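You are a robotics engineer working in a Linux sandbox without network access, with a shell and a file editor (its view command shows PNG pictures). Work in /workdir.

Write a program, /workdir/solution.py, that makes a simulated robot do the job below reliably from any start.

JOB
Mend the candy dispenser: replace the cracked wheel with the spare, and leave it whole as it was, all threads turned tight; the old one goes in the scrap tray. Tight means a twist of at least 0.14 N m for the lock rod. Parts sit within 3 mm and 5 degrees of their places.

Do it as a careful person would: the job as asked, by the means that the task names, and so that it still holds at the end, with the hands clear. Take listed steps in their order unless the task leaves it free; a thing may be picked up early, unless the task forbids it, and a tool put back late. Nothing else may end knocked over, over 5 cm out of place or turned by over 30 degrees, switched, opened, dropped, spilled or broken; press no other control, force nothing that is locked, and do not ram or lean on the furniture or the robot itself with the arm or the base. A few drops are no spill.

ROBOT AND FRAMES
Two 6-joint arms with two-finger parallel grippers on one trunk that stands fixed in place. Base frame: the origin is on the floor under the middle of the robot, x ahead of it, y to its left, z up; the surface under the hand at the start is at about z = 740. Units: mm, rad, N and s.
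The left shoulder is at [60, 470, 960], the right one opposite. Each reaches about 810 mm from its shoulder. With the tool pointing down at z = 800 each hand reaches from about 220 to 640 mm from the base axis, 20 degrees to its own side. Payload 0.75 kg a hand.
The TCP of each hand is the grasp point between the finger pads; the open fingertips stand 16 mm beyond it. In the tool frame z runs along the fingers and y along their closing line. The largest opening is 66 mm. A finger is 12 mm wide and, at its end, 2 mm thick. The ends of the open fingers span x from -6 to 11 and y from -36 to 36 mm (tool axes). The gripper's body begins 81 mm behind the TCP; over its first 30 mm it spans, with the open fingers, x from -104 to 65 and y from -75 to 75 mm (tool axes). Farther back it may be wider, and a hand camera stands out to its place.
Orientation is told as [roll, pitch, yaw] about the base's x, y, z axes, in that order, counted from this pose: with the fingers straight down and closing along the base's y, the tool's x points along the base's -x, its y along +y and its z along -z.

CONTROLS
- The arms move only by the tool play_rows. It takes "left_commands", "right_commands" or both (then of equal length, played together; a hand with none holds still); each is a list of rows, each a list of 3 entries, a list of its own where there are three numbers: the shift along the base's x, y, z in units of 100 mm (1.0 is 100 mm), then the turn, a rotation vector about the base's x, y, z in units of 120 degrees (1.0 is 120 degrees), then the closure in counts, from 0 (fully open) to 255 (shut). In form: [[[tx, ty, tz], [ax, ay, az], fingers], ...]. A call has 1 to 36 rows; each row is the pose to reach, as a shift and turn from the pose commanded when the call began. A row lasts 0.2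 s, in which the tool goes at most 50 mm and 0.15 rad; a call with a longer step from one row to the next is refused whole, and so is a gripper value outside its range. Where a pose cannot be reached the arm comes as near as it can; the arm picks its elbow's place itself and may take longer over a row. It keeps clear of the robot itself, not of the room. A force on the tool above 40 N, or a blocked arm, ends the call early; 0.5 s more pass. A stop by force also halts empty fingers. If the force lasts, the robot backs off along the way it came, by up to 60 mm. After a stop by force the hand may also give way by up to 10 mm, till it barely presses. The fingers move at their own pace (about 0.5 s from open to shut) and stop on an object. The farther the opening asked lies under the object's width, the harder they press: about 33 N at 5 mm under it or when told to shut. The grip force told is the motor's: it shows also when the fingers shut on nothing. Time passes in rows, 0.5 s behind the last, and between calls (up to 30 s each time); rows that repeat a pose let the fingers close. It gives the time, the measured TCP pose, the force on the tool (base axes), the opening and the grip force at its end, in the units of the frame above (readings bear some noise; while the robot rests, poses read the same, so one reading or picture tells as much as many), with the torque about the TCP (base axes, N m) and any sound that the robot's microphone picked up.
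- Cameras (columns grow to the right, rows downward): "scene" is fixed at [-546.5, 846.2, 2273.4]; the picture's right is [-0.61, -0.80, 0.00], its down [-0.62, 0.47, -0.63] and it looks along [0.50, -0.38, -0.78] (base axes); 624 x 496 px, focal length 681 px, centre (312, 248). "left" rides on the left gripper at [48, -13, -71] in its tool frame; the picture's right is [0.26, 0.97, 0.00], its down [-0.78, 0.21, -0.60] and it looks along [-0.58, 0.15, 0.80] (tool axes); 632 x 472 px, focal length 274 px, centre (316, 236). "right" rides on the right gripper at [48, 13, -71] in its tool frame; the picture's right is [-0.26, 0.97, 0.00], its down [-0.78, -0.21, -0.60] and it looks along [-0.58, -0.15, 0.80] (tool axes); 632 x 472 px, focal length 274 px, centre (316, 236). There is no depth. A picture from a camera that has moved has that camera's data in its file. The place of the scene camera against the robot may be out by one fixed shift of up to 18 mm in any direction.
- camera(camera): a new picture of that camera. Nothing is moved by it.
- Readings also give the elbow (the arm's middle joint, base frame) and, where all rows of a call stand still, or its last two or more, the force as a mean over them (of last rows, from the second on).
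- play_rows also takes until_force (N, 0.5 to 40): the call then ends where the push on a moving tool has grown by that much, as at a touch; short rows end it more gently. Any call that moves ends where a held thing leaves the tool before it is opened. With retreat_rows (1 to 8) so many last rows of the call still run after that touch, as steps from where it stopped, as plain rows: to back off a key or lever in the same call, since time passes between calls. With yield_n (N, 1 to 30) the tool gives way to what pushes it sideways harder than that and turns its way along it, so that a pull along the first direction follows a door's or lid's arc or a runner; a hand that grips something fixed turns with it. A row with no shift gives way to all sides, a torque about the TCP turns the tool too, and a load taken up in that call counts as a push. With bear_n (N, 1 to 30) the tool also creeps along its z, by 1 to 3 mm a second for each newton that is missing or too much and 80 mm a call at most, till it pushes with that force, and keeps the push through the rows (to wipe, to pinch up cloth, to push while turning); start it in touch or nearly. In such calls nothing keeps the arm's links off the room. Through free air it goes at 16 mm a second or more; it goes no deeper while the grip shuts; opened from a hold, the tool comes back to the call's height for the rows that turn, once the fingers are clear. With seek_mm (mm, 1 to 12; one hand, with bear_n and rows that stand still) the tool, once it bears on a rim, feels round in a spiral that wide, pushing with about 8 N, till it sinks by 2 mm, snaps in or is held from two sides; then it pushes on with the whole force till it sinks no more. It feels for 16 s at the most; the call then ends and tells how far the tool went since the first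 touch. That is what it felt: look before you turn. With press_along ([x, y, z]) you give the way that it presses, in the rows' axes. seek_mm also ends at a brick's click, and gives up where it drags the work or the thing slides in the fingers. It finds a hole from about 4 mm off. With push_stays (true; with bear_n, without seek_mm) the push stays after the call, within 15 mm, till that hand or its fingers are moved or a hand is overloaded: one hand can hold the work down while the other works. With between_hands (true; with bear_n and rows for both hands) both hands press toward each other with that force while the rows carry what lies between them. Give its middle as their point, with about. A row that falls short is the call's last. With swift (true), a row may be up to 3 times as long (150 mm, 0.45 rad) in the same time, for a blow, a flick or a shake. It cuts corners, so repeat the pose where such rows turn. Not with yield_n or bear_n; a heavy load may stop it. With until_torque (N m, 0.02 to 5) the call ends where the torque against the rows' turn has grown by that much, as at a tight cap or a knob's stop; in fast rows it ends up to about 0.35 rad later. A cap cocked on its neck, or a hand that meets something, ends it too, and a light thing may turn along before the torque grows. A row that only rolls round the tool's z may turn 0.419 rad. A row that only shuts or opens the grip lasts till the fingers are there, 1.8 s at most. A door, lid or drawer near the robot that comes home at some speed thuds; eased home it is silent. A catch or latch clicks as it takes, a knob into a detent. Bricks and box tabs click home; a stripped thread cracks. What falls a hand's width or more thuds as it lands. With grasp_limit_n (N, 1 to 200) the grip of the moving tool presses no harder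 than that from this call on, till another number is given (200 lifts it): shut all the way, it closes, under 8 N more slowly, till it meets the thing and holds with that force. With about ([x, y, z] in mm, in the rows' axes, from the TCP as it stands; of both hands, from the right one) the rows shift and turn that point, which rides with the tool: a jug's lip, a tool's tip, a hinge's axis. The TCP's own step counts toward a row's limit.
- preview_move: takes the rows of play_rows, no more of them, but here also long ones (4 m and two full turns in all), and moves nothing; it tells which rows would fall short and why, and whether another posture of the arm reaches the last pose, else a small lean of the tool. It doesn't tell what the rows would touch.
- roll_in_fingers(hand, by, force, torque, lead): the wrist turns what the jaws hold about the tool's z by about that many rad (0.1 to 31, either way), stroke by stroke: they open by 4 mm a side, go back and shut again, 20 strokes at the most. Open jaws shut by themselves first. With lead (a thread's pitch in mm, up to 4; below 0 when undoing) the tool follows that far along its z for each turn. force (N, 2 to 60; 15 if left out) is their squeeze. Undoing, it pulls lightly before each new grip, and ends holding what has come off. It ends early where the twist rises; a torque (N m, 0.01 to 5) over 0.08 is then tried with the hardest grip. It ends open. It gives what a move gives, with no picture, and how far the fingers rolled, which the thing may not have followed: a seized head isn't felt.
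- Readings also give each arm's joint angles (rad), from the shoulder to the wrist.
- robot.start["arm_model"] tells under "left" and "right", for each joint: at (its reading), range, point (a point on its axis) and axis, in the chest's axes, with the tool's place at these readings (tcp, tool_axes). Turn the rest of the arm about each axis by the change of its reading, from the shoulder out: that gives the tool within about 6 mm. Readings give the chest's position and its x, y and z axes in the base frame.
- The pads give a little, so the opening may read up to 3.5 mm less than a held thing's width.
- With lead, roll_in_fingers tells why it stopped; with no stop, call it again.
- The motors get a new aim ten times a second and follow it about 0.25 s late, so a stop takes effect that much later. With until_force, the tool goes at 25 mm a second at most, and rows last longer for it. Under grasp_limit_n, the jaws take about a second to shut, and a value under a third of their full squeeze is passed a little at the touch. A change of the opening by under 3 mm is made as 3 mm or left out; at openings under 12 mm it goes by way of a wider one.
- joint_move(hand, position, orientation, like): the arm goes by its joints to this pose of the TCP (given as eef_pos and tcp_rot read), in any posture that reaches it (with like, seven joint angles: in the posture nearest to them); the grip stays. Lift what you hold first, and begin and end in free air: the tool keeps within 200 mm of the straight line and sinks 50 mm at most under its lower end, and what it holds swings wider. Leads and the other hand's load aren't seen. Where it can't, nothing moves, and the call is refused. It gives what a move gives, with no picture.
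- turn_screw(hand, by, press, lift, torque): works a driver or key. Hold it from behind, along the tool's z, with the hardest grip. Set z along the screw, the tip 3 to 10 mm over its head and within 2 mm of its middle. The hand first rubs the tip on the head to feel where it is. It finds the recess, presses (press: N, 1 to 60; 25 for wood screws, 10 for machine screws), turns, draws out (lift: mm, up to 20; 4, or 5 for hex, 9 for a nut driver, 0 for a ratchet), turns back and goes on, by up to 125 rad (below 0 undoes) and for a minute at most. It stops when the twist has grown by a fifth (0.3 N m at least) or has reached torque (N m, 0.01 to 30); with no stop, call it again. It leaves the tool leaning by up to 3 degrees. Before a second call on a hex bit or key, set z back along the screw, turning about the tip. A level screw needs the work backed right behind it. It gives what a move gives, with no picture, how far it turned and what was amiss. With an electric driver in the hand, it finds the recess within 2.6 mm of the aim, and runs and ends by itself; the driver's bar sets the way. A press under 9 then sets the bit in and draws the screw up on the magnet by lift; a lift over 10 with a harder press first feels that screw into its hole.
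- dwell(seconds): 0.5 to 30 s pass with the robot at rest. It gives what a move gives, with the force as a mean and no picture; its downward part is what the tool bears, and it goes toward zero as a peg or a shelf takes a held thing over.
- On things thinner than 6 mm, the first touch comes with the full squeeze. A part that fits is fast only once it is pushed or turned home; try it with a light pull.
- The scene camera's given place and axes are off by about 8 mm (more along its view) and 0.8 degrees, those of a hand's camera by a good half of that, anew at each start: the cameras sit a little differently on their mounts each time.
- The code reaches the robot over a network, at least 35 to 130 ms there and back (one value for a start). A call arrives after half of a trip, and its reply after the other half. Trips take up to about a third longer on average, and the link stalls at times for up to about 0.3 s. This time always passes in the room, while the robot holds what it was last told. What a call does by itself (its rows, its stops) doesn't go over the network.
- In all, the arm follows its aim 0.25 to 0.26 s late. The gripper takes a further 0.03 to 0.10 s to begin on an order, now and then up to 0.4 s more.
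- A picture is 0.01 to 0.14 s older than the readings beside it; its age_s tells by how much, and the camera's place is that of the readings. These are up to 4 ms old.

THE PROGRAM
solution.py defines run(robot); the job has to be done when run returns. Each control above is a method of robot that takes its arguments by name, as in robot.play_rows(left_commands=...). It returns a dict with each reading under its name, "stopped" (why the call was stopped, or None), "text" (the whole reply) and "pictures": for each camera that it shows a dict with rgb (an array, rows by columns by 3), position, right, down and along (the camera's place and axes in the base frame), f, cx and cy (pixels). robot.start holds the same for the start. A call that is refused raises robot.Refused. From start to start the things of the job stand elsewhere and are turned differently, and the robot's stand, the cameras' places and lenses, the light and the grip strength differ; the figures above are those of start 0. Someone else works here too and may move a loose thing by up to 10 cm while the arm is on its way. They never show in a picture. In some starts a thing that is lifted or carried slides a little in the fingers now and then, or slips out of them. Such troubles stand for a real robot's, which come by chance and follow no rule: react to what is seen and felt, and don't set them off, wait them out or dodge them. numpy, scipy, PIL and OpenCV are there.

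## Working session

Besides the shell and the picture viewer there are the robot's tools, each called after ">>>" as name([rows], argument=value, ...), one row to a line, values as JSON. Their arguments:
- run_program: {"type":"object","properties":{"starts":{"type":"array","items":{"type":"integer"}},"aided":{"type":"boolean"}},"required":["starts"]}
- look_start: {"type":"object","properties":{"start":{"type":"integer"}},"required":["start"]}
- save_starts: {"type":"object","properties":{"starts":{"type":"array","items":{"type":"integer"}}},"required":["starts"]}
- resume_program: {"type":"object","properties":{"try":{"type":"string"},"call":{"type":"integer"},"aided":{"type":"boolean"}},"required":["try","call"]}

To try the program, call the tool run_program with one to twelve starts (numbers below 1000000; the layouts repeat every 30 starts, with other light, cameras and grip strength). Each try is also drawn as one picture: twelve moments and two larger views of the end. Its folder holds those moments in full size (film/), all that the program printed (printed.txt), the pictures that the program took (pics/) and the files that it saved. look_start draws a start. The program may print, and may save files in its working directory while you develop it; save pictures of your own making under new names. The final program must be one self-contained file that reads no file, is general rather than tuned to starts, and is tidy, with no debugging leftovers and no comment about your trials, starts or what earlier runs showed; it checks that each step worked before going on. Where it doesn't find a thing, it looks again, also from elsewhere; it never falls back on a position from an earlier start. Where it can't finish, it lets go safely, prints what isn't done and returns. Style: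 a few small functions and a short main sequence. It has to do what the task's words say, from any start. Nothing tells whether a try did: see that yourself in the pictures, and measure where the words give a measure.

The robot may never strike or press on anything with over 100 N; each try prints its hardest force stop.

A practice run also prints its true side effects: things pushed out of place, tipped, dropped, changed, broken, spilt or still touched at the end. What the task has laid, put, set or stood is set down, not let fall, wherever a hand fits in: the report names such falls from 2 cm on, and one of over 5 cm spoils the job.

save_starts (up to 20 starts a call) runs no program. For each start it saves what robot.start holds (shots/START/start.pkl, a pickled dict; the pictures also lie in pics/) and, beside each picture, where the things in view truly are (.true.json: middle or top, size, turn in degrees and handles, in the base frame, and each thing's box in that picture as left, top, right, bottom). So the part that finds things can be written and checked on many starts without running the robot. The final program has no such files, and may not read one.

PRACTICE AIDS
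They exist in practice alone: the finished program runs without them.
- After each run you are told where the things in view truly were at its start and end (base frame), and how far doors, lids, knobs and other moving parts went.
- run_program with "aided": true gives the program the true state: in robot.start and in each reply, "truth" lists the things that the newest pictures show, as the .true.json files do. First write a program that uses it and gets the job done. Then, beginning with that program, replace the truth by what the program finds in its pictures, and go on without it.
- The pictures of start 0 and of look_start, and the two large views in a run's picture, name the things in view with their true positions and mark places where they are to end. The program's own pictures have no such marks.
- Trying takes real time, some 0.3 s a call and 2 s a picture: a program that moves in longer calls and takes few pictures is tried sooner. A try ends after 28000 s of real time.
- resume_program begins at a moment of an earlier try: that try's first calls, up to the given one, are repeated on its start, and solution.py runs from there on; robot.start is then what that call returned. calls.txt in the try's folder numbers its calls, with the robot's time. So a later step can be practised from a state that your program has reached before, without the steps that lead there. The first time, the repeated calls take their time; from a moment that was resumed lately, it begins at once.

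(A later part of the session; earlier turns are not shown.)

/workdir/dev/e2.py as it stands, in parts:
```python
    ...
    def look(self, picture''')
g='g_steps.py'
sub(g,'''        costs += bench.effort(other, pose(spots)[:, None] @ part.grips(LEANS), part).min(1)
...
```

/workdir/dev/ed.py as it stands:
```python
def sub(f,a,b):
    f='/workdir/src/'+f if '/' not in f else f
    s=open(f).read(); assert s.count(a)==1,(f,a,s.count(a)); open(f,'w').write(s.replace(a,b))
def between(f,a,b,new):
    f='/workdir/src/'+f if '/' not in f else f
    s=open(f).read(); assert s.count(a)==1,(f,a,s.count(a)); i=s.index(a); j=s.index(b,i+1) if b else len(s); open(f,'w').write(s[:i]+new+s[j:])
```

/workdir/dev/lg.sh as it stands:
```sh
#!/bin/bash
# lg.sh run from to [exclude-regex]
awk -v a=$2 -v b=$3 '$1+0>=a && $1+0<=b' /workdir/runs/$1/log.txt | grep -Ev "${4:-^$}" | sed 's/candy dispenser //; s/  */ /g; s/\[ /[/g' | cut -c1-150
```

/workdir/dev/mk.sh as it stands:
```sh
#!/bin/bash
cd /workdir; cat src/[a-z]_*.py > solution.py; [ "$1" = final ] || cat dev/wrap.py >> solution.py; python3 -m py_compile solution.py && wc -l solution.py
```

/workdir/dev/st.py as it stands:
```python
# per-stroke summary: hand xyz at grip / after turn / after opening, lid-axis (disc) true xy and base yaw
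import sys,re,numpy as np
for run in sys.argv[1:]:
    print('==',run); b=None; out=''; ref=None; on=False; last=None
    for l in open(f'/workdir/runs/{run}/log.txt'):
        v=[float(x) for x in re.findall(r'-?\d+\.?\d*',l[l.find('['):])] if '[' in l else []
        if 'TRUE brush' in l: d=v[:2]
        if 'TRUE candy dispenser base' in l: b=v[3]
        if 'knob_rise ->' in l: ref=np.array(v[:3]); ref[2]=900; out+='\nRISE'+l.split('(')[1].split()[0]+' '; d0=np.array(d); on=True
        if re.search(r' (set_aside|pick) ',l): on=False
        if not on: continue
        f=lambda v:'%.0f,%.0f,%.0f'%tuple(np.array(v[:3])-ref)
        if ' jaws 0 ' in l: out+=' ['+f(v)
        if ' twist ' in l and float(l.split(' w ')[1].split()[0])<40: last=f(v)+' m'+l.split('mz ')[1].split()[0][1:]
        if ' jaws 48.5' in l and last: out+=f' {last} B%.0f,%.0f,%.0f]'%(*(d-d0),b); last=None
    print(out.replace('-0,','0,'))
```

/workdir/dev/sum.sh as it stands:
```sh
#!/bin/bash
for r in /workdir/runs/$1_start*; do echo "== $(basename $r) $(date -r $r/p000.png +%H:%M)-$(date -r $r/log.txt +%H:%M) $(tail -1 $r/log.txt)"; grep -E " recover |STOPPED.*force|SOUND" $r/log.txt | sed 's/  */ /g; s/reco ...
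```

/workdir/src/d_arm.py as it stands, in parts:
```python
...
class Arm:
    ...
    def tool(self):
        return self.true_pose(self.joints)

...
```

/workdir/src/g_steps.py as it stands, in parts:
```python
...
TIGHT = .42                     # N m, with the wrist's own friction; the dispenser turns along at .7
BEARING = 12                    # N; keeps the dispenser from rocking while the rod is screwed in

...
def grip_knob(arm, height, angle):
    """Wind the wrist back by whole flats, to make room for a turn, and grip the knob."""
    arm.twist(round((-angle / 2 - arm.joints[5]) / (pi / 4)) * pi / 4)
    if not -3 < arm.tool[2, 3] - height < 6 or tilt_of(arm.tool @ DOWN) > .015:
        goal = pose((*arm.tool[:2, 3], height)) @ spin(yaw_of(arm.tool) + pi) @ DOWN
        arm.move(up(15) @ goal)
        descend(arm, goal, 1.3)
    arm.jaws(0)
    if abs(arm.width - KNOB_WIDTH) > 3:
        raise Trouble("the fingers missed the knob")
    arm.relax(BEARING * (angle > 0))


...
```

```bash
cd /workdir; for r in runs/048_*; do grep -E 'RESULT|TROUBLE|STOPPED|Error' $r/log.txt | sed 's/  */ /g' | cut -c1-170; done; python3 dev/st.py $(cd runs; ls -d 048_*)
```

```text
 70 124.8 RESULT None
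201 306.5 RESULT None
 68 122.0 RESULT None
199 310.9 RESULT None
 70 121.3 RESULT None
209 315.4 RESULT None
 68 123.5 RESULT None
201 313.0 RESULT None
 68 123.9 RESULT None
206 330.4 RESULT None
 72 126.8 RESULT None
207 316.7 RESULT None
== 048_start30

RISE0.00  [2,0,63 0,-1,64 m0.06 B1,1,-29] [0,-1,64 0,0,64 m0.05 B0,0,-29] [0,0,64 0,0,64 m0.04 B1,0,-29] [0,0,65 0,0,65 m0.04 B1,0,-29] [0,0,65 0,0,66 m0.02 B1,0,-29] [1,0,66 0,0,66 m0.09 B1,0,-29] [1,0,66 0,-1,67 m0.09 B1,0,-29] [1,0,66 1,0,67 m0.07 B1,-1,-28]
RISE5.59  [0,0,65 0,0,63 m.04 B0,0,-28] [0,0,63 -1,0,62 m.11 B0,0,-28] [-1,0,62 0,0,60 m.02 B0,0,-28] [0,0,60 -1,0,59 m.06 B0,0,-28] [0,0,64 0,0,62 m.08 B0,0,-28] [-1,0,62 -1,0,61 m.07 B0,0,-28] [-1,0,61 0,0,60 m.08 B0,0,-28] [-1,0,60 -1,0,59 m.35 B0,0,-28] [-1,0,65 -1,0,64 m.53 B0,0,-28]
RISE0.00 
== 048_start31

RISE0.00  [0,0,63 0,0,64 m0.05 B0,0,-81] [1,0,67 0,0,68 m0.02 B0,0,-81] [0,0,65 0,0,66 m0.04 B0,0,-81] [0,0,63 0,0,64 m0.1 B0,0,-81] [0,0,65 0,0,66 m0.05 B0,0,-81] [0,0,65 0,0,66 m0.12 B0,0,-81] [0,0,62 0,0,62 m0.07 B0,0,-81] [0,0,64 0,0,66 m0.02 B0,0,-81]
RISE5.63  [1,-1,65 1,1,65 m.06 B0,0,-81] [0,0,65 0,0,64 m.05 B1,0,-81] [-1,1,65 -1,0,64 m.05 B1,0,-81] [0,0,64 -1,0,63 m.02 B0,0,-81] [-1,0,62 0,0,61 m.04 B0,0,-81] [0,1,66 -1,0,65 m.05 B1,0,-81] [-1,0,65 0,0,64 m.06 B1,0,-81] [-1,0,64 0,0,63 m.5 B1,0,-81] [0,0,69 0,0,68 m.67 B0,1,-81]
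RISE0.00 
== 048_start32

RISE0.00  [0,0,63 0,0,63 m0.09 B0,0,-113] [0,0,60 0,0,61 m0.06 B0,0,-113] [1,0,61 0,0,62 m0.03 B0,0,-113] [1,0,64 0,0,64 m0.07 B0,0,-113] [0,0,64 0,0,64 m0.07 B0,0,-113] [0,0,63 0,0,63 m0.02 B0,0,-113] [1,1,67 -1,0,68 m.01 B0,0,-112] [0,0,69 0,1,72 m0.02 B0,0,-112]
RISE5.74  [0,0,62 0,0,60 m.04 B1,0,-112] [-1,2,62 -1,0,60 m.07 B1,0,-112] [-1,0,62 0,0,60 m.07 B1,0,-112] [0,0,66 0,0,64 m.11 B1,0,-112] [0,1,64 -1,0,62 m.09 B1,0,-112] [0,1,66 -1,0,64 m.05 B1,0,-112] [0,-1,61 1,0,58 m.09 B1,0,-112] [0,1,62 0,0,59 m.56 B1,0,-112] [0,0,66 0,0,65 m.51 B1,0,-112]
RISE0.00 
== 048_start38

RISE-0.00  [0,0,63 0,0,64 m0.08 B0,0,-40] [0,0,64 0,0,64 m0.06 B0,0,-40] [0,0,65 0,0,65 m0.06 B0,0,-40] [-1,0,65 0,0,66 m0.08 B0,0,-40] [0,0,66 -1,0,66 m0.03 B0,0,-40] [-1,0,66 0,1,66 m0.08 B0,0,-40] [0,0,66 -1,0,67 m0.04 B0,0,-40] [0,0,66 0,1,67 m0.02 B0,0,-40]
RISE5.41  [0,0,66 0,1,64 m.07 B0,0,-40] [0,0,64 0,1,63 m.02 B0,0,-40] [0,0,63 0,1,62 m.04 B0,0,-40] [0,1,61 0,1,60 m.06 B0,0,-40] [0,1,64 -1,1,62 m.05 B0,0,-40] [-1,2,62 -1,1,61 m.04 B0,0,-40] [0,1,60 0,1,59 m.08 B0,0,-40] [0,2,66 -1,0,64 m.64 B0,0,-40] [0,0,64 0,1,64 m.52 B0,0,-40]
RISE-0.00 
== 048_start47

RISE0.00  [0,0,64 -1,0,64 m0.06 B0,0,-48] [-1,0,64 -1,0,65 m0.11 B0,0,-48] [-1,0,65 -1,1,66 m0.07 B0,0,-48] [0,1,66 -1,0,66 m0.03 B0,0,-48] [-1,0,66 -1,0,67 m0.09 B0,0,-48] [0,0,67 -1,0,68 m0.03 B0,0,-48] [-1,0,68 -1,0,69 m0.07 B0,0,-48] [-1,0,69 -1,0,69 m0.07 B0,0,-48]
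RISE5.33  [0,1,65 -1,0,63 m.11 B0,0,-48] [-1,1,63 0,0,62 m.08 B0,0,-48] [0,1,62 -1,0,60 m.1 B0,0,-48] [-1,0,64 -1,0,63 m.07 B0,0,-48] [-1,0,64 -1,0,62 m.05 B0,0,-48] [0,0,64 0,1,62 m.05 B0,0,-48] [0,0,64 0,0,62 m.1 B0,0,-49] [-1,1,62 0,0,60 m.57 B0,0,-49] [0,-1,64 0,-1,63 m.5 B0,0,-49]
RISE-0.00 
== 048_start59

RISE0.00  [1,0,62 0,0,63 m0.1 B1,1,-80] [1,1,63 1,1,64 m0.09 B1,1,-80] [0,1,66 1,2,66 m0.08 B1,2,-80] [1,2,67 1,1,68 m0.09 B1,2,-79] [2,2,67 1,1,68 m0.02 B1,2,-79] [1,2,67 1,2,68 m0.08 B1,2,-79] [1,2,69 1,2,69 m0.11 B2,2,-79] [2,2,65 2,2,66 m0.07 B2,2,-79]
RISE5.41  [1,1,63 -2,0,61 m.08 B0,0,-79] [-1,1,63 -1,0,61 m.01 B0,0,-79] [-1,0,61 -1,0,59 m.03 B0,0,-79] [0,2,61 -2,0,60 m.06 B0,0,-79] [0,2,62 -2,1,60 m.04 B-1,0,-79] [0,3,64 -3,1,62 m.01 B-1,1,-79] [-2,2,61 -2,1,59 m.03 B-1,1,-79] [-1,1,60 -1,1,59 m.44 B-1,1,-79] [-1,0,61 -1,0,61 m.45 B-1,1,-79]
RISE-0.00 
```

```bash
cd /workdir; for s in 30 59 31; do echo == $s; grep -E 'twist|bear|TRUE lock' runs/048_start$s/log.txt | tail -42 | awk '/twist/{printf "%s:%s(z%s) ", $4,$8,substr($13,1,5)} /bear/{printf "\nBEAR %s\n", $0} /TRUE lock/{printf "<%s> ", $(NF-1)}'; echo; done; grep -h bear runs/048_start32/log.txt | cut -c1-110; grep -h jump runs/048_*/log.txt | cut -c1-110 | awk '$1>2'
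```

```text
== 30
0.16:0.1(z959.5) <165.> 0.16:0.07(z959.5) <156.> 0.16:0.07(z959.4) <147.> 0.16:0.1(z959.4) <138.> 0.16:0.08(z959.3) <128.> 0.16:0.07(z959.2) <119.> 0.16:0.07(z959.1) <110.> 0.16:0.11(z959.1) <101.> 0.16:0.09(z959.) <92.> 0.16:0.07(z959.) <83.> 0.16:0.12(z958.9) <74.> 0.16:0.2(z958.9) <72.> 0.04:0.23(z958.8) <70.> 0.04:0.25(z958.8) <67.> 0.04:0.26(z958.8) <65.> 0.04:0.33(z958.8) <63.> 0.04:0.31(z958.8) <61.> 0.04:0.33(z958.8) <58.> 0.04:0.31(z958.7) <56.> 0.04:0.35(z958.7) -3.14:-0.01(z959.1) 
BEAR 191  290.2   bear [292.2 210.3 964.4][-0.   0.1]y78.0 [2.7, -3.0, 17.4]
0.04:0.53(z964.3) 
== 59
<122.> 0.16:0.09(z959.9) <113.> 0.16:0.05(z959.8) <104.> 0.16:0.04(z959.8) <95.> 0.16:0.07(z959.8) <85.> 0.16:0.1(z959.7) <76.> 0.16:0.06(z959.6) <67.> 0.16:0.05(z959.6) <58.> 0.16:0.03(z959.5) <49.> 0.16:0.06(z959.4) <39.> 0.16:0.04(z959.4) <31.> 0.16:0.09(z959.2) <22.> 0.16:0.17(z959.2) <20.> 0.04:0.21(z959.1) <17.> 0.04:0.25(z959.1) <15.> 0.04:0.31(z959.1) <13.> 0.04:0.31(z959.1) <11.> 0.04:0.31(z959.1) <8.> 0.04:0.3(z959.1) 0.04:0.44(z958.8) -3.14:-0.03(z959.9) 
BEAR 197  299.9   bear [336.    0.7 961.4][-0.  -0.1]y71.5 [-10.0, 14.2, 12.6]
0.04:0.45(z961.3) <8.> <8.> 
== 31
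<95.> 0.16:0.08(z964.2) <87.> 0.16:0.06(z964.1) <77.> 0.16:0.06(z964.1) <68.> 0.16:0.04(z964.1) <59.> 0.16:0.06(z964.) <50.> 0.16:0.02(z963.9) <41.> 0.16:0.08(z963.9) <32.> 0.16:0.07(z963.9) <23.> 0.16:0.19(z963.9) <20.> 0.04:0.17(z963.9) <18.> 0.04:0.23(z963.8) <16.> 0.04:0.25(z963.8) <14.> 0.04:0.28(z963.8) <12.> 0.04:0.32(z963.6) <9.> 0.04:0.28(z963.6) <8.> 0.04:0.27(z963.6) <7.> 0.04:0.5(z963.2) <8.> -3.93:-0.09(z967.2) 
BEAR 188  291.8   bear [485.6 140.  968.9][-0.7  0.2]y116.8 [-2.1, 2.0, 16.7]
<7.> 0.04:0.38(z968.3) 0.04:0.67(z967.6) <7.> <7.> 
 84  144.7   bear [414.7  53.4 961.9][0.2 0. ]y90.2 [-1.7, 0.6, 19.0]
 92  159.3   bear [414.6  54.1 961.4][-0.1  0.2]y90.5 [-7.3, 8.5, 17.2]
100  173.9   bear [414.7  52.4 961.7][-0.2  0.4]y90.2 [-4.2, 4.4, 16.5]
106  185.0   bear [414.9  52.5 965.4][-0.2  0.6]y90.6 [-13.5, 14.8, 14.6]
118  206.8   bear [414.7  53.6 963.2][-0.2  0.1]y90.9 [-4.8, 5.4, 17.8]
124  217.5   bear [414.3  53.9 965.2][-0.  -0.2]y91.0 [10.9, -13.4, 23.7]
130  228.1   bear [415.2  51.7 960.6][-0.8  0.7]y91.0 [-11.7, 14.2, 14.2]
168  266.9   bear [415.2  53.  961.6][-0.7  0.7]y78.4 [6.9, -9.3, 25.7]
199  298.1   bear [414.9  52.  965.1][-0.6  0.6]y103.5 [-9.2, 10.4, 14.5]
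 73  133.0     jump left [ 275.1  230.  1028.2][ 0.1 -0.1]y-48.1 miss [-0.2  0.2 -1.8] 
198  303.6     jump left [ 277.1  230.6 1030.8][-0.1  0.3]y-47.9 miss [0.3 0.8 0.8] 
 71  131.1     jump left [ 466.7  156.2 1027.9][-0.2  0.1]y-37.7 miss [ 1.1  1.  -2.1] 
196  307.7     jump left [ 466.3  155.1 1029.4][0.  0.1]y-37.7 miss [ 0.6 -0.2 -0.6] 
 73  129.4     jump left [ 398.    72.5 1033.8][ 0.4 -0.3]y-49.8 miss [0.4 1.2 3.8] 
206  312.1     jump left [ 399.4   71.1 1031.6][ 0.2 -0.2]y-49.6 miss [ 0.7 -0.1  1.6] 
 71  131.2     jump left [ 427.1  133.5 1028.8][-0.1  0.2]y-42.8 miss [ 0.1  0.5 -1.2] 
198  309.9     jump left [ 427.1  133.8 1033.4][0.1 0. ]y-42.4 miss [0.4 0.4 3.4] 
 71  132.5     jump left [ 411.3  257.  1029.3][-0.1 -0. ]y-31.1 miss [ 0.2  0.  -0.7] 
203  327.4     jump left [ 410.4  256.5 1028.9][ 0.3 -0.1]y-31.2 miss [-0.1 -0.4 -1.1] 
 75  135.4     jump left [ 322.5   21.  1029.1][-0.1  0.2]y-59.9 miss [ 0.3  0.4 -0.9] 
204  313.4     jump left [ 324.7   23.  1029.5][0.  0.2]y-59.5 miss [ 1.   0.2 -0.5] 
```

```bash
cd /workdir; python3 - <<'E'
import sys; sys.path.insert(0,'dev')
from ed import *
sub('g_steps.py',"BEARING = 12 ","BEARING = 10 ")
sub('g_steps.py',"if not -3 < arm.tool[2, 3] - height < 6 or","if not -2 < arm.tool[2, 3] - height < 5 or")
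E
awk 'length>105 {print FILENAME":"FNR": "length}' src/*.py | wc -l;  awk 'length>100 {print FILENAME":"FNR": "length}' src/*.py | wc -l; awk 'length>108 {print FILENAME":"FNR": "length}' src/*.py; dev/mk.sh
```

```text
11
41
src/d_arm.py:75: 115
src/d_arm.py:112: 112
src/d_arm.py:178: 109
src/e_parts.py:77: 109
1375 solution.py
```

>>> run_program(starts=[33,34,37,40,42,45,48,49,50,51,52,53], aided=true)

```text
start 33: the program ran to its end; ended at 834 s after 455 calls; force stops 0; side effects: none; picture: runs/049_start33/film.png
truly, at the start (base frame, mm): candy dispenser base middle [261.0, 113.0, 802.0], turned -143.0 degrees; spare middle [461.0, 97.0, 751.0], turned 143.0 degrees; brush disc middle [267.0, 105.0, 843.0], turned -143.0 degrees; candy dispenser globe middle [267.0, 105.0, 876.0], turned -143.0 degrees; candy dispenser lid middle [267.0, 105.0, 926.0], turned -143.0 degrees; lock rod middle [267.0, 105.0, 908.0], turned -143.0 degrees; cracked wheel middle [267.0, 105.0, 821.0], turned -143.0 degrees; scrap tray top [298.0, -206.0, 744.0], turned -79.0 degrees; scrap tray middle [298.0, -206.0, 753.0], turned -79.0 degrees
truly, at the end (base frame, mm): candy dispenser base middle [261.0, 113.0, 802.0], turned -143.0 degrees; brush disc middle [268.0, 104.0, 843.0], turned -143.0 degrees; candy dispenser globe middle [268.0, 105.0, 876.0], turned -169.0 degrees; candy dispenser lid middle [267.0, 105.0, 926.0], turned -147.0 degrees; lock rod middle [267.0, 105.0, 908.0], turned 170.0 degrees; cracked wheel middle [300.0, -206.0, 755.0], turned 86.0 degrees; scrap tray top [298.0, -206.0, 744.0], turned -79.0 degrees; scrap tray middle [298.0, -206.0, 753.0], turned -79.0 degrees

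start 34: the program ran to its end; ended at 787 s after 433 calls; force stops 0; side effects: none; picture: runs/049_start34/film.png
truly, at the start (base frame, mm): candy dispenser base middle [348.0, 181.0, 802.0], turned -70.0 degrees; spare middle [279.0, 16.0, 751.0], turned -80.0 degrees; brush disc middle [358.0, 185.0, 843.0], turned -70.0 degrees; candy dispenser globe middle [358.0, 185.0, 876.0], turned -70.0 degrees; candy dispenser lid middle [358.0, 185.0, 926.0], turned -70.0 degrees; lock rod middle [358.0, 185.0, 908.0], turned -70.0 degrees; cracked wheel middle [358.0, 185.0, 821.0], turned -70.0 degrees; scrap tray top [481.0, -207.0, 744.0], turned -64.0 degrees; scrap tray middle [481.0, -207.0, 753.0], turned -64.0 degrees
truly, at the end (base frame, mm): candy dispenser base middle [348.0, 181.0, 802.0], turned -70.0 degrees; candy dispenser globe middle [357.0, 184.0, 876.0], turned -77.0 degrees; candy dispenser lid middle [358.0, 185.0, 926.0], turned -62.0 degrees; lock rod middle [358.0, 185.0, 908.0], turned -18.0 degrees; cracked wheel middle [483.0, -204.0, 755.0], turned -124.0 degrees; scrap tray top [481.0, -207.0, 744.0], turned -64.0 degrees

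start 37: the program ran to its end; ended at 894 s after 487 calls; force stops 0; side effects: none; picture: runs/049_start37/film.png
truly, at the start (base frame, mm): candy dispenser base middle [395.0, 148.0, 802.0], turned -152.0 degrees; spare middle [419.0, -62.0, 751.0], turned 155.0 degrees; brush disc middle [400.0, 139.0, 843.0], turned -152.0 degrees; candy dispenser globe middle [400.0, 139.0, 876.0], turned -152.0 degrees; candy dispenser lid middle [400.0, 139.0, 926.0], turned -152.0 degrees; lock rod middle [400.0, 139.0, 908.0], turned -152.0 degrees; cracked wheel middle [400.0, 139.0, 821.0], turned -152.0 degrees; scrap tray top [377.0, -264.0, 744.0], turned -79.0 degrees; scrap tray middle [377.0, -264.0, 753.0], turned -79.0 degrees
truly, at the end (base frame, mm): candy dispenser base middle [395.0, 153.0, 802.0], turned -147.0 degrees; brush disc middle [401.0, 145.0, 843.0], turned -147.0 degrees; candy dispenser globe middle [401.0, 145.0, 876.0], turned -148.0 degrees; candy dispenser lid middle [401.0, 144.0, 926.0], turned -156.0 degrees; lock rod middle [401.0, 145.0, 908.0], turned -53.0 degrees; cracked wheel middle [380.0, -263.0, 755.0], turned 161.0 degrees; scrap tray top [377.0, -264.0, 744.0], turned -79.0 degrees; scrap tray middle [377.0, -264.0, 753.0], turned -79.0 degrees

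start 40: the program ran to its end; ended at 802 s after 431 calls; force stops 0; side effects: none; picture: runs/049_start40/film.png
truly, at the start (base frame, mm): candy dispenser base middle [406.0, 192.0, 802.0], turned -86.0 degrees; spare middle [233.0, 76.0, 751.0], turned -37.0 degrees; brush disc middle [416.0, 193.0, 843.0], turned -86.0 degrees; candy dispenser globe middle [416.0, 193.0, 876.0], turned -86.0 degrees; candy dispenser lid middle [416.0, 193.0, 926.0], turned -86.0 degrees; lock rod middle [416.0, 193.0, 908.0], turned -86.0 degrees; scrap tray top [306.0, -210.0, 744.0], turned -91.0 degrees; scrap tray middle [306.0, -210.0, 753.0], turned -91.0 degrees
truly, at the end (base frame, mm): candy dispenser base middle [406.0, 192.0, 802.0], turned -86.0 degrees; brush disc middle [417.0, 192.0, 843.0], turned -86.0 degrees; candy dispenser globe middle [416.0, 192.0, 876.0], turned -79.0 degrees; candy dispenser lid middle [416.0, 192.0, 926.0], turned -89.0 degrees; lock rod middle [416.0, 193.0, 908.0], turned 13.0 degrees; cracked wheel middle [308.0, -209.0, 755.0], turned -91.0 degrees; scrap tray top [306.0, -210.0, 744.0], turned -91.0 degrees; scrap tray middle [306.0, -210.0, 753.0], turned -91.0 degrees

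start 42: the program ran to its end; ended at 348 s after 176 calls; force stops 0; side effects: none; picture: runs/049_start42/film.png
truly, at the start (base frame, mm): candy dispenser base middle [415.0, 334.0, 802.0], turned -40.0 degrees; spare middle [451.0, 80.0, 751.0], turned -4.0 degrees; brush disc middle [422.0, 342.0, 843.0], turned -40.0 degrees; candy dispenser globe middle [422.0, 342.0, 876.0], turned -40.0 degrees; candy dispenser lid middle [422.0, 342.0, 926.0], turned -40.0 degrees; lock rod middle [422.0, 342.0, 908.0], turned -40.0 degrees; cracked wheel middle [422.0, 342.0, 821.0], turned -40.0 degrees; scrap tray top [473.0, -121.0, 744.0], turned -114.0 degrees
truly, at the end (base frame, mm): candy dispenser base middle [416.0, 334.0, 802.0], turned -40.0 degrees; spare middle [451.0, 80.0, 751.0], turned -4.0 degrees; brush disc middle [519.0, 202.0, 749.0], turned -70.0 degrees; candy dispenser globe middle [381.0, 582.0, 782.0], turned -9.0 degrees; candy dispenser lid middle [417.0, 764.0, 754.0], turned 20.0 degrees; lock rod middle [416.0, 763.0, 790.0], turned 22.0 degrees; cracked wheel middle [423.0, 342.0, 821.0], turned -40.0 degrees; scrap tray top [473.0, -121.0, 744.0], turned -114.0 degrees; scrap tray middle [473.0, -121.0, 753.0], turned -114.0 degrees
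TypeError: cannot unpack non-iterable NoneType object

start 45: the program ran to its end; ended at 797 s after 458 calls; force stops 0; side effects: none; picture: runs/049_start45/film.png
truly, at the start (base frame, mm): candy dispenser base middle [402.0, 141.0, 802.0], turned -137.0 degrees; spare middle [349.0, -34.0, 751.0], turned -126.0 degrees; brush disc middle [410.0, 133.0, 843.0], turned -137.0 degrees; candy dispenser globe middle [410.0, 133.0, 876.0], turned -137.0 degrees; candy dispenser lid middle [410.0, 133.0, 926.0], turned -137.0 degrees; lock rod middle [410.0, 133.0, 908.0], turned -137.0 degrees; scrap tray top [513.0, -219.0, 744.0], turned -81.0 degrees; scrap tray middle [513.0, -219.0, 753.0], turned -81.0 degrees
truly, at the end (base frame, mm): candy dispenser base middle [402.0, 140.0, 802.0], turned -135.0 degrees; brush disc middle [410.0, 132.0, 843.0], turned -135.0 degrees; candy dispenser globe middle [409.0, 131.0, 876.0], turned -131.0 degrees; candy dispenser lid middle [410.0, 131.0, 926.0], turned -137.0 degrees; lock rod middle [410.0, 132.0, 908.0], turned -35.0 degrees; cracked wheel middle [519.0, -218.0, 755.0], turned 174.0 degrees; scrap tray top [515.0, -218.0, 744.0], turned -81.0 degrees

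start 48: the program ran to its end; ended at 885 s after 500 calls; force stops 0; side effects: none; picture: runs/049_start48/film.png
truly, at the start (base frame, mm): candy dispenser base middle [397.0, 108.0, 802.0], turned -86.0 degrees; spare middle [353.0, -45.0, 751.0], turned 72.0 degrees; brush disc middle [408.0, 108.0, 843.0], turned -86.0 degrees; candy dispenser globe middle [408.0, 108.0, 876.0], turned -86.0 degrees; candy dispenser lid middle [408.0, 108.0, 926.0], turned -86.0 degrees; lock rod middle [408.0, 108.0, 908.0], turned -86.0 degrees; scrap tray top [382.0, -209.0, 744.0], turned -85.0 degrees; scrap tray middle [382.0, -209.0, 753.0], turned -85.0 degrees
truly, at the end (base frame, mm): candy dispenser base middle [398.0, 108.0, 802.0], turned -85.0 degrees; brush disc middle [409.0, 109.0, 843.0], turned -86.0 degrees; candy dispenser globe middle [409.0, 108.0, 876.0], turned -75.0 degrees; candy dispenser lid middle [409.0, 108.0, 926.0], turned -93.0 degrees; lock rod middle [408.0, 108.0, 908.0], turned 25.0 degrees; cracked wheel middle [382.0, -209.0, 755.0], turned -12.0 degrees; scrap tray top [382.0, -209.0, 744.0], turned -85.0 degrees; scrap tray middle [382.0, -209.0, 753.0], turned -85.0 degrees

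start 49: the program ran to its end; ended at 828 s after 449 calls; force stops 0; side effects: none; picture: runs/049_start49/film.png
truly, at the start (base frame, mm): candy dispenser base middle [283.0, 243.0, 802.0], turned -110.0 degrees; spare middle [312.0, -77.0, 751.0], turned 62.0 degrees; brush disc middle [293.0, 240.0, 843.0], turned -110.0 degrees; candy dispenser globe middle [293.0, 240.0, 876.0], turned -110.0 degrees; candy dispenser lid middle [293.0, 240.0, 926.0], turned -110.0 degrees; lock rod middle [293.0, 240.0, 908.0], turned -110.0 degrees; cracked wheel middle [293.0, 240.0, 821.0], turned -110.0 degrees; scrap tray top [506.0, -98.0, 744.0], turned -107.0 degrees
truly, at the end (base frame, mm): candy dispenser base middle [285.0, 241.0, 802.0], turned -109.0 degrees; brush disc middle [295.0, 237.0, 843.0], turned -109.0 degrees; candy dispenser globe middle [295.0, 237.0, 876.0], turned -110.0 degrees; candy dispenser lid middle [295.0, 238.0, 926.0], turned -120.0 degrees; lock rod middle [294.0, 238.0, 908.0], turned -20.0 degrees; cracked wheel middle [509.0, -103.0, 755.0], turned 163.0 degrees; scrap tray top [506.0, -99.0, 744.0], turned -107.0 degrees

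start 50: the program ran to its end; ended at 882 s after 462 calls; force stops 0; side effects: none; picture: runs/049_start50/film.png
truly, at the start (base frame, mm): candy dispenser base middle [416.0, 195.0, 802.0], turned -83.0 degrees; spare middle [222.0, 53.0, 751.0], turned -68.0 degrees; brush disc middle [427.0, 196.0, 843.0], turned -83.0 degrees; candy dispenser globe middle [427.0, 196.0, 876.0], turned -83.0 degrees; candy dispenser lid middle [427.0, 196.0, 926.0], turned -83.0 degrees; lock rod middle [427.0, 196.0, 908.0], turned -83.0 degrees; cracked wheel middle [427.0, 196.0, 821.0], turned -83.0 degrees; scrap tray top [389.0, -181.0, 744.0], turned -120.0 degrees; scrap tray middle [389.0, -181.0, 753.0], turned -120.0 degrees
truly, at the end (base frame, mm): candy dispenser base middle [417.0, 195.0, 802.0], turned -83.0 degrees; spare middle [427.0, 196.0, 821.0], turned -83.0 degrees; brush disc middle [427.0, 196.0, 843.0], turned -82.0 degrees; candy dispenser globe middle [427.0, 195.0, 876.0], turned -80.0 degrees; candy dispenser lid middle [427.0, 195.0, 926.0], turned -89.0 degrees; lock rod middle [427.0, 196.0, 908.0], turned -6.0 degrees; cracked wheel middle [384.0, -173.0, 755.0], turned -107.0 degrees; scrap tray top [389.0, -181.0, 744.0], turned -120.0 degrees

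start 51: the program ran to its end; ended at 757 s after 422 calls; force stops 0; side effects: none; picture: runs/049_start51/film.png
truly, at the start (base frame, mm): candy dispenser base middle [324.0, 127.0, 802.0], turned -136.0 degrees; spare middle [262.0, -67.0, 751.0], turned -18.0 degrees; brush disc middle [331.0, 119.0, 843.0], turned -136.0 degrees; candy dispenser globe middle [331.0, 119.0, 876.0], turned -136.0 degrees; candy dispenser lid middle [331.0, 119.0, 926.0], turned -136.0 degrees; lock rod middle [331.0, 119.0, 908.0], turned -136.0 degrees; cracked wheel middle [331.0, 119.0, 821.0], turned -136.0 degrees; scrap tray top [498.0, -237.0, 744.0], turned -92.0 degrees; scrap tray middle [498.0, -237.0, 753.0], turned -92.0 degrees
truly, at the end (base frame, mm): candy dispenser base middle [324.0, 127.0, 802.0], turned -136.0 degrees; spare middle [331.0, 119.0, 821.0], turned 104.0 degrees; brush disc middle [331.0, 119.0, 843.0], turned -136.0 degrees; candy dispenser globe middle [331.0, 119.0, 876.0], turned -140.0 degrees; candy dispenser lid middle [331.0, 119.0, 926.0], turned -136.0 degrees; lock rod middle [331.0, 119.0, 908.0], turned -31.0 degrees; cracked wheel middle [500.0, -235.0, 755.0], turned -42.0 degrees; scrap tray top [498.0, -237.0, 744.0], turned -92.0 degrees

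start 52: the program ran to its end; ended at 779 s after 413 calls; force stops 0; side effects: none; picture: runs/049_start52/film.png
truly, at the start (base frame, mm): candy dispenser base middle [380.0, 223.0, 802.0], turned -103.0 degrees; spare middle [439.0, -4.0, 751.0], turned -2.0 degrees; brush disc middle [390.0, 220.0, 843.0], turned -103.0 degrees; candy dispenser globe middle [390.0, 220.0, 876.0], turned -103.0 degrees; candy dispenser lid middle [390.0, 220.0, 926.0], turned -103.0 degrees; lock rod middle [390.0, 220.0, 908.0], turned -103.0 degrees; cracked wheel middle [390.0, 220.0, 821.0], turned -103.0 degrees; scrap tray top [507.0, -166.0, 744.0], turned -123.0 degrees; scrap tray middle [507.0, -166.0, 753.0], turned -123.0 degrees
truly, at the end (base frame, mm): candy dispenser base middle [380.0, 223.0, 802.0], turned -103.0 degrees; brush disc middle [389.0, 220.0, 843.0], turned -102.0 degrees; candy dispenser globe middle [390.0, 220.0, 876.0], turned -102.0 degrees; candy dispenser lid middle [390.0, 219.0, 926.0], turned -103.0 degrees; lock rod middle [390.0, 220.0, 908.0], turned -15.0 degrees; cracked wheel middle [510.0, -169.0, 755.0], turned -154.0 degrees; scrap tray top [507.0, -166.0, 744.0], turned -123.0 degrees

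start 53: the program ran to its end; ended at 515 s after 256 calls; force stops 0; side effects: none; picture: runs/049_start53/film.png
truly, at the start (base frame, mm): candy dispenser base middle [364.0, 119.0, 802.0], turned -78.0 degrees; spare middle [304.0, -87.0, 751.0], turned -81.0 degrees; brush disc middle [374.0, 121.0, 843.0], turned -78.0 degrees; candy dispenser globe middle [374.0, 121.0, 876.0], turned -78.0 degrees; candy dispenser lid middle [374.0, 121.0, 926.0], turned -78.0 degrees; lock rod middle [374.0, 121.0, 908.0], turned -78.0 degrees; cracked wheel middle [374.0, 121.0, 821.0], turned -78.0 degrees; scrap tray top [391.0, -259.0, 744.0], turned -58.0 degrees; scrap tray middle [391.0, -259.0, 753.0], turned -58.0 degrees; leaflet middle [662.0, 197.0, 873.0], turned -87.0 degrees
truly, at the end (base frame, mm): candy dispenser base middle [364.0, 119.0, 802.0], turned -78.0 degrees; spare middle [304.0, -87.0, 751.0], turned -81.0 degrees; brush disc middle [430.0, 291.0, 749.0], turned -48.0 degrees; candy dispenser globe middle [328.0, 408.0, 782.0], turned -78.0 degrees; candy dispenser lid middle [466.0, 531.0, 754.0], turned -18.0 degrees; lock rod middle [465.0, 531.0, 790.0], turned -23.0 degrees; cracked wheel middle [409.0, -131.0, 764.0], turned -155.0 degrees; scrap tray top [391.0, -260.0, 744.0], turned -58.0 degrees; scrap tray middle [391.0, -260.0, 753.0], turned -58.0 degrees
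RuntimeError: too many surveys (dev limit)
```

```bash
cd /workdir; dev/sum.sh 049 10
```

```text
== 049_start33 20:46-21:08 455  833.5  END cpu 26.389672827
120 235.6  15 (left hand): the held thing left the tool; the commanded;
== 049_start34 20:46-21:07 433  787.3  END cpu 27.941995229
288 562.3 the lid does not sit right ;
== 049_start37 20:47-21:10 487  894.3  END cpu 28.54101518
236 493.5 the spare wheel does not sit right ;265 540.9  7 (left hand): the held thing left the tool; the commanded ;
== 049_start40 20:46-21:08 431  801.6  END cpu 27.196254788

== 049_start42 20:46-20:55 176  347.7  END cpu 22.419480084

== 049_start45 20:46-21:08 458  797.3  END cpu 26.363652307

== 049_start48 20:46-21:10 500  885.0  END cpu 26.536557301000002
265 537.9  7 (left hand): the held thing left the tool; the commanded ;
== 049_start49 20:47-21:09 449  827.9  END cpu 26.807749083999997

== 049_start50 20:46-21:10 462  882.3  END cpu 29.701819029
288 602.4 SOUND thud;288 602.4  5 (left hand): the held thing left the tool; the commanded ;
== 049_start51 20:47-21:06 422  756.9  END cpu 26.802529906

== 049_start52 20:46-21:06 413  778.8  END cpu 27.391933905000002

== 049_start53 20:47-20:59 256  515.3  END cpu 47.449732699
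175 356.7  14 (right hand): the held thing left the tool; the commande;213 426.6 the cracked wheel is not to be seen ;247 495.6 the cracked wheel is not to be seen ;
```

```bash
cd /workdir; tail -40 runs/049_start42/log.txt | sed 's/  */ /g' | cut -c1-170 | grep -v '\^\^'
```

```text
175 347.7 go 29 [392.6 -16.5 872.9][ 0.2 -0.3]y-55.8 miss [-65.4 91.1 -0.1] F29
176 347.7 PIC 37 left [392.6 -16.5 872.9][ 0.2 -0.3]y-55.8 err [ 0.2 -0.6 -0.7 0.2 -3.4] -0.1
176 347.7 fit TRAY (0.54 [ 458.7 -124.9 739.2][ 0.2 -0.2]y-24.8) d [-23.9 -1.7 -0.8] c0.80
176 347.7 fit TRAY (0.97 [ 475.2 -123.8 736.5][ 1.2 -0.4]y64.8) d [-7.4 -0.6 -3.5] c0.91
176 347.7 fit TRAY (0.97 [ 475.2 -123.8 736.5][ 1.2 -0.4]y64.8) d [-7.4 -0.6 -3.5] c0.91
176 347.7 fetch left cracked wheel <24> 
176 347.7 plan left cracked wheel <24> 
176 347.7 Traceback (most recent call last):
 File "solution.py", line 1368, in run
 try: _run(_Robot(robot))
 File "solution.py", line 1293, in run
 trouble = persist(bench, *step)
 File "solution.py", line 1136, in persist
 return step(bench, *parts)
 File "solution.py", line 1337, in w
 try: out = fn(*a, **k)
 File "solution.py", line 1023, in scrap
 place = fetch(bench, arm, part, tray.upright @ up(TRAY_FLOOR) @ turns)
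 File "solution.py", line 1337, in w
 try: out = fn(*a, **k)
 File "solution.py", line 1004, in fetch
 if not plan(bench, arm, part, places):
 File "solution.py", line 1337, in w
 try: out = fn(*a, **k)
 File "solution.py", line 877, in plan
 taking = bench.effort(arm, part.pose @ grips, part)
 File "solution.py", line 590, in pose
 return pose_of(self.sighting)
 File "solution.py", line 623, in pose_of
 arm, joints, from_tool = sighting
TypeError: cannot unpack non-iterable NoneType object

176 347.7 END cpu 22.419480084
```

```bash
cd /workdir; dev/lg.sh 049_start53 160 186 | cut -c1-150; grep 'TRUE cracked' runs/049_start53/log.txt | tail -3
```

```text
160 330.6 go 23 [342. -288. 875.][0.1 0.1]y33.2 miss [-0.5 0.7 2. ] F6
161 330.6 PIC 26 right [342. -288. 875.][0.1 0.1]y33.2 err [0.4 -0.5 -3.5 -0.4 1.3] 2.5
161 330.6 fit TRAY (0.86 [398.8 -265.1 741.7][0.4 -0.1]y120.9) d [-10. 0.4 1.7] c0.91
161 330.6 fit TRAY (0.53 [395.2 -278.9 741.8][0.3 0.1]y-149.3) d [-13.6 -13.3 1.8] c0.87
161 330.6 fit TRAY (0.86 [398.8 -265.1 741.6][0.4 -0.1]y120.9) d [-10. 0.5 1.6] c0.91
162 332.6 go 4 [378.3 -279.6 873.5][-0.1 0.1]y30.8 miss [-0.1 -1.4 0.1] F12
163 332.6 PIC 27 right [378.3 -279.6 873.5][-0.1 0.1]y30.8 err [0.2 -0.6 -3.7 -0.3 1.2] -0.4
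163 332.6 fit TRAY (1.00 [400. -265.9 739.8][0.5 0.3]y121.1) d [-4.9 -0.6 -0.2] c1.00
163 332.6 fit TRAY (0.71 [382.9 -267.1 746.5][-0.2 -0.1]y-148.9) d [-22. -1.8 6.5] c0.76
163 332.6 fit TRAY (1.00 [400. -265.9 739.8][0.5 0.3]y121.1) d [-4.9 -0.6 -0.2] c1.00
163 332.6 fetch right cracked wheel <24> 
163 332.6 plan right cracked wheel <24> 
163 332.6 plan -> ([-0.1 -0.4 26.4][6.5 15.6]y67.5 [400.8 -265.4 744. ][0. 0.]y-44.0)
163 332.6 locate right cracked wheel 
164 336.4 go 13 [346.7 -64. 869.1][0.2 -0.3]y54.7 miss [0.2 -1.9 -1.9] F11
165 336.4 PIC 28 right [346.7 -64. 869.1][0.2 -0.3]y54.7 err [0.1 -0.6 -3.7 -0.5 1.2] -0.8
165 336.4 fit WHEEL_BROWN (0.93 [391.9 -35.8 742.7][-0.4 -0.8]y-17.9) d [1.1 0.8 2.7] c0.88
165 336.4 fit WHEEL_BROWN (0.64 [391.9 -35.8 742.7][-0.2 -0.6]y63.0) d [1. 0.8 2.7] c0.88
165 336.4 fit WHEEL_BROWN (0.93 [391.9 -35.8 742.7][-0.4 -0.8]y-17.9) d [1.1 0.8 2.7] c0.88
166 339.3 go 7 [376.2 -55.7 870.4][0.2 -0. ]y52.9 miss [-0.5 0.1 -0.6] F18
167 339.3 PIC 29 right [376.2 -55.7 870.4][0.2 -0. ]y52.9 err [0.7 -0.8 -3.7 -0.6 1.1] 2.0
167 339.3 fit WHEEL_BROWN (0.90 [391.4 -36.7 741.7][-0.2 -0.2]y-18.0) d [-0.5 -0.7 1.7] c0.93
167 339.3 fit WHEEL_BROWN (0.65 [391.4 -36.6 741.5][0.1 -0.3]y64.8) d [-0.5 -0.7 1.5] c0.93
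167 339.3 fit WHEEL_BROWN (0.90 [391.4 -36.7 741.7][-0.2 -0.2]y-18.0) d [-0.5 -0.7 1.7] c0.93
167 339.3 plan right cracked wheel <24> 
167 339.3 plan -> ([-0. -0.4 26.4][0. 16.9]y90.0 [400.8 -265.4 744. ][0. 0.]y-59.0)
167 339.3 pick right cracked wheel [-0. -0.4 26.4][0. 16.9]y90.0 
168 343.3 go 12 [389.4 -46.4 798.7][5.4 16.4]y72.0 miss [1.1 -0.1 0.8] F6
169 343.3 PIC 30 right [389.4 -46.4 798.7][5.4 16.4]y72.0 err [1. -0.9 -3.7 -0.7 1.2] 3.7
169 343.3 fit WHEEL_BROWN (0.92 [391.8 -36.7 739.4][-0. -0.3]y-18.3) d [0.4 0.1 -0.6] c0.78
169 343.3 fit WHEEL_BROWN (0.69 [391.8 -36.8 739.4][0.1 -0.2]y63.9) d [0.3 0.1 -0.6] c0.77
169 343.3 fit WHEEL_BROWN (0.93 [391.8 -36.7 739.4][-0. -0.3]y-18.2) d [0.4 0.1 -0.6] c0.78
170 344.8 jaws 41.3 40.9 [388.5 -47.7 799.1][5.4 16.3]y72.1 F5
171 347.4 go 7 [391.2 -40.2 765.8][5.4 16.3]y72.0 miss [0.5 -1.6 -0.3] F15
172 349.3 go 3 [390.1 -42.3 783. ][5.6 16.5]y72.2 miss [0.8 0.5 2.6] F18
173 351.4 go 5 [391.3 -39.3 767.1][5.5 16.6]y71.8 miss [0.6 -0.6 1. ] F11
174 352.8 jaws 0 22.0 [391. -38.8 767.2][5.5 16.7]y71.8 F2
174 352.8 fetch -> [400.8 -265.4 744. ][0. 0.]y-59.0
174 352.8 set_down right [399.3 -266.5 744. ][0. 0.]y-59.0 
175 356.7 STOPPED stopped in row 14 (right hand): the held thing left the tool; the commanded pose is now the measured one
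175 356.7 TRUE cracked wheel [409. -131. 764. -155. 20.]
175 356.7 TRUE scrap tray [391. -260. 753. -58. 0.]
175 356.7 TROUBLE stopped in row 14 (right hand): the held thing left the tool; the commanded pose is now the measured one
175 356.7 recover stopped in row 14 (right hand): the held thing left the tool; the commanded pose is now the measured one 
176 358.3 jaws 41.3 41.5 [408.8 -229.8 832.5][13.6 10.2]y37.6 F3
177 360.4 go 5 [401.3 -236.4 861.1][13.3 9.5]y37.3 miss [0. -0.9 -2. ] F14
177 360.4 scrap cracked wheel 
177 360.4 locate right scrap tray 
178 363.2 go 6 [377. -279.4 869.5][-0.4 -0.2]y31.2 miss [-0.7 0.1 -3.5] F12
179 364.0 jump right [377.1 -280.2 869.6][-0.4 -0.4]y30.7 miss [-0.6 -0.7 -3.4] 
180 365.4 jaws 66.0 65.7 [377.4 -280.4 869.6][-0.4 -0.5]y30.6 F2
181 366.1 jump right [377.3 -280.3 869.6][-0.3 -0.4]y30.5 miss [-0.3 -0.8 -3.4] 
182 366.1 PIC 31 right [377.3 -280.3 869.6][-0.3 -0.4]y30.5 err [0.9 -0.5 -3.7 -0.8 1.1] 4.6
182 366.1 fit TRAY (1.00 [399. -267.4 739.5][0.7 0.5]y120.9) d [-5.3 -0.9 -0.5] c1.00
182 366.1 fit TRAY (0.63 [403.3 -255.6 746.1][0.3 0.1]y-149.0) d [-1. 10.9 6.1] c0.63
182 366.1 fit TRAY (1.00 [399. -267.4 739.5][0.7 0.5]y120.9) d [-5.3 -0.9 -0.5] c1.00
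182 366.1 fetch right cracked wheel <24> 
182 366.1 plan right cracked wheel <24> 
182 366.1 plan -> ([0. 3. 26.][0. 0.]y90.0 [399.9 -266.8 744. ][0. 0.]y-74.2)
182 366.1 locate right cracked wheel 
183 368.9 go 7 [389.4 -243.5 870.9][-0. -0.2]y34.4 miss [0.6 -0.3 -0.1] F12
184 368.9 PIC 32 right [389.4 -243.5 870.9][-0. -0.2]y34.4 err [0.9 -0.5 -3.7 -0.9 1.2] 4.8
184 368.9 fit WHEEL_BROWN (0.55 [314.2 -94.3 742.1][-0.3 -0.1]y-3.7) d [-0.2 4.7 2.1] c-0.24
184 368.9 fit WHEEL_BROWN (0.87 [314.1 -94.3 742.1][-0.2 -0.2]y38.7) d [-0.2 4.7 2.1] c-0.24
184 368.9 fit WHEEL_BROWN (0.78 [314. -94.2 742. ][0.1 -0.1]y-80.4) d [-0.3 4.7 2. ] c-0.23
185 372.4 go 7 [378.2 -227.7 895. ][0.1 -0.3]y34.1 miss [0.1 -0.8 -0.8] F11
186 372.4 PIC 33 right [378.2 -227.7 895. ][0.1 -0.3]y34.1 err [0.9 -0.5 -3.7 -0.9 1.2] 4.8
186 372.4 survey (cracked wheel) 
154  306.6     TRUE cracked wheel [ 377.  -27.  760. -137.    1.]
155  308.6     TRUE cracked wheel [ 380.  -30.  751. -137.    0.]
175  356.7    TRUE cracked wheel [ 409. -131.  764. -155.   20.]
```

```bash
cd /workdir; dev/lg.sh 049_start42 172 176 | cut -c1-150; cat dev/show.py | head -30; cd dev; python3 show.py 049_start53 2 29 32 35 37
```

```text
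172 336.6 PIC 35 left [330.2 279.7 1070.4][-0.1 -0. ]y0.2 err [0.2 -0.6 -0.7 0.2 -3.4] -0.1
172 336.6 fit TRAY (0.55 [464.6 -112.7 739.8][0.1 0. ]y155.2) d [-0.4 7.3 -0.2] c0.44
172 336.6 fit TRAY (0.54 [444.2 -114.7 739.4][0.1 0.1]y65.8) d [-20.8 5.3 -0.6] c0.50
172 336.6 fit TRAY (0.58 [705.8 324.4 739.7][-0.1 -0.6]y17.1) d [-24.2 29.4 -0.3] c0.26
173 339.8 go 9 [241.6 428.8 1070.8][0.4 0. ]y-0.2 miss [1.6 -1.2 0.8] F11
174 339.8 PIC 36 left [241.6 428.8 1070.8][0.4 0. ]y-0.2 err [0.2 -0.6 -0.7 0.2 -3.4] -0.1
174 339.8 fit TRAY (0.49 [152.5 720. 739.9][-0.3 -0. ]y178.9) d [-22.5 -0. -0.1] c0.67
174 339.8 fit TRAY (0.50 [430.9 339.8 741.5][-0.3 0.1]y-15.9) d [5.9 -0.2 1.5] c0.55
174 339.8 fit TRAY (0.48 [430. 329.9 740. ][0.2 -0. ]y73.8) d [5. -10.1 0. ] c0.53
174 339.8 fit TRAY (0.48 [429.9 329.9 740.1][0.2 -0. ]y73.9) d [4.9 -10.1 0.1] c0.53
174 339.8 fit TRAY (0.54 [489.1 309.7 739.4][0.2 -0.1]y65.2) d [-10.9 -10.3 -0.6] c0.53
174 339.8 fit TRAY (0.57 [488. 309.1 739.5][0.1 -0.1]y61.3) d [-12. -10.9 -0.5] c0.49
174 339.8 survey -> (scrap tray)
175 347.7 go 29 [392.6 -16.5 872.9][0.2 -0.3]y-55.8 miss [-65.4 91.1 -0.1] F29
176 347.7 PIC 37 left [392.6 -16.5 872.9][0.2 -0.3]y-55.8 err [0.2 -0.6 -0.7 0.2 -3.4] -0.1
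176 347.7 fit TRAY (0.54 [458.7 -124.9 739.2][0.2 -0.2]y-24.8) d [-23.9 -1.7 -0.8] c0.80
176 347.7 fit TRAY (0.97 [475.2 -123.8 736.5][1.2 -0.4]y64.8) d [-7.4 -0.6 -3.5] c0.91
176 347.7 fit TRAY (0.97 [475.2 -123.8 736.5][1.2 -0.4]y64.8) d [-7.4 -0.6 -3.5] c0.91
176 347.7 fetch left cracked wheel <24> 
176 347.7 plan left cracked wheel <24> 
176 347.7 Traceback (most recent call last):
176 347.7 END cpu 22.419480084
# show.py run cols n n n : pictures with their best fits
from off import *
run=sys.argv[1]; F=fits(run); ims=[]
for n in map(int,sys.argv[3:]):
    p=new(run,n); best={}
    for m,name,g,w,s,a in F:
        if m==n and s>best.get(name,(.3,))[0]: best[name]=(s,p.camera@w)
    im=overlay(p,[(shape_named(k),v[1]) for k,v in best.items()],k=1); cv2.putText(im,f'{n} '+' '.join(f'{k} {v[0]:.2f}' for k,v in best.items()),(5,465),0,.5,(255,255,0)); ims.append(cv2.resize(im,(632,472)))
save('/workdir/m.png',ims,int(sys.argv[2]))
```

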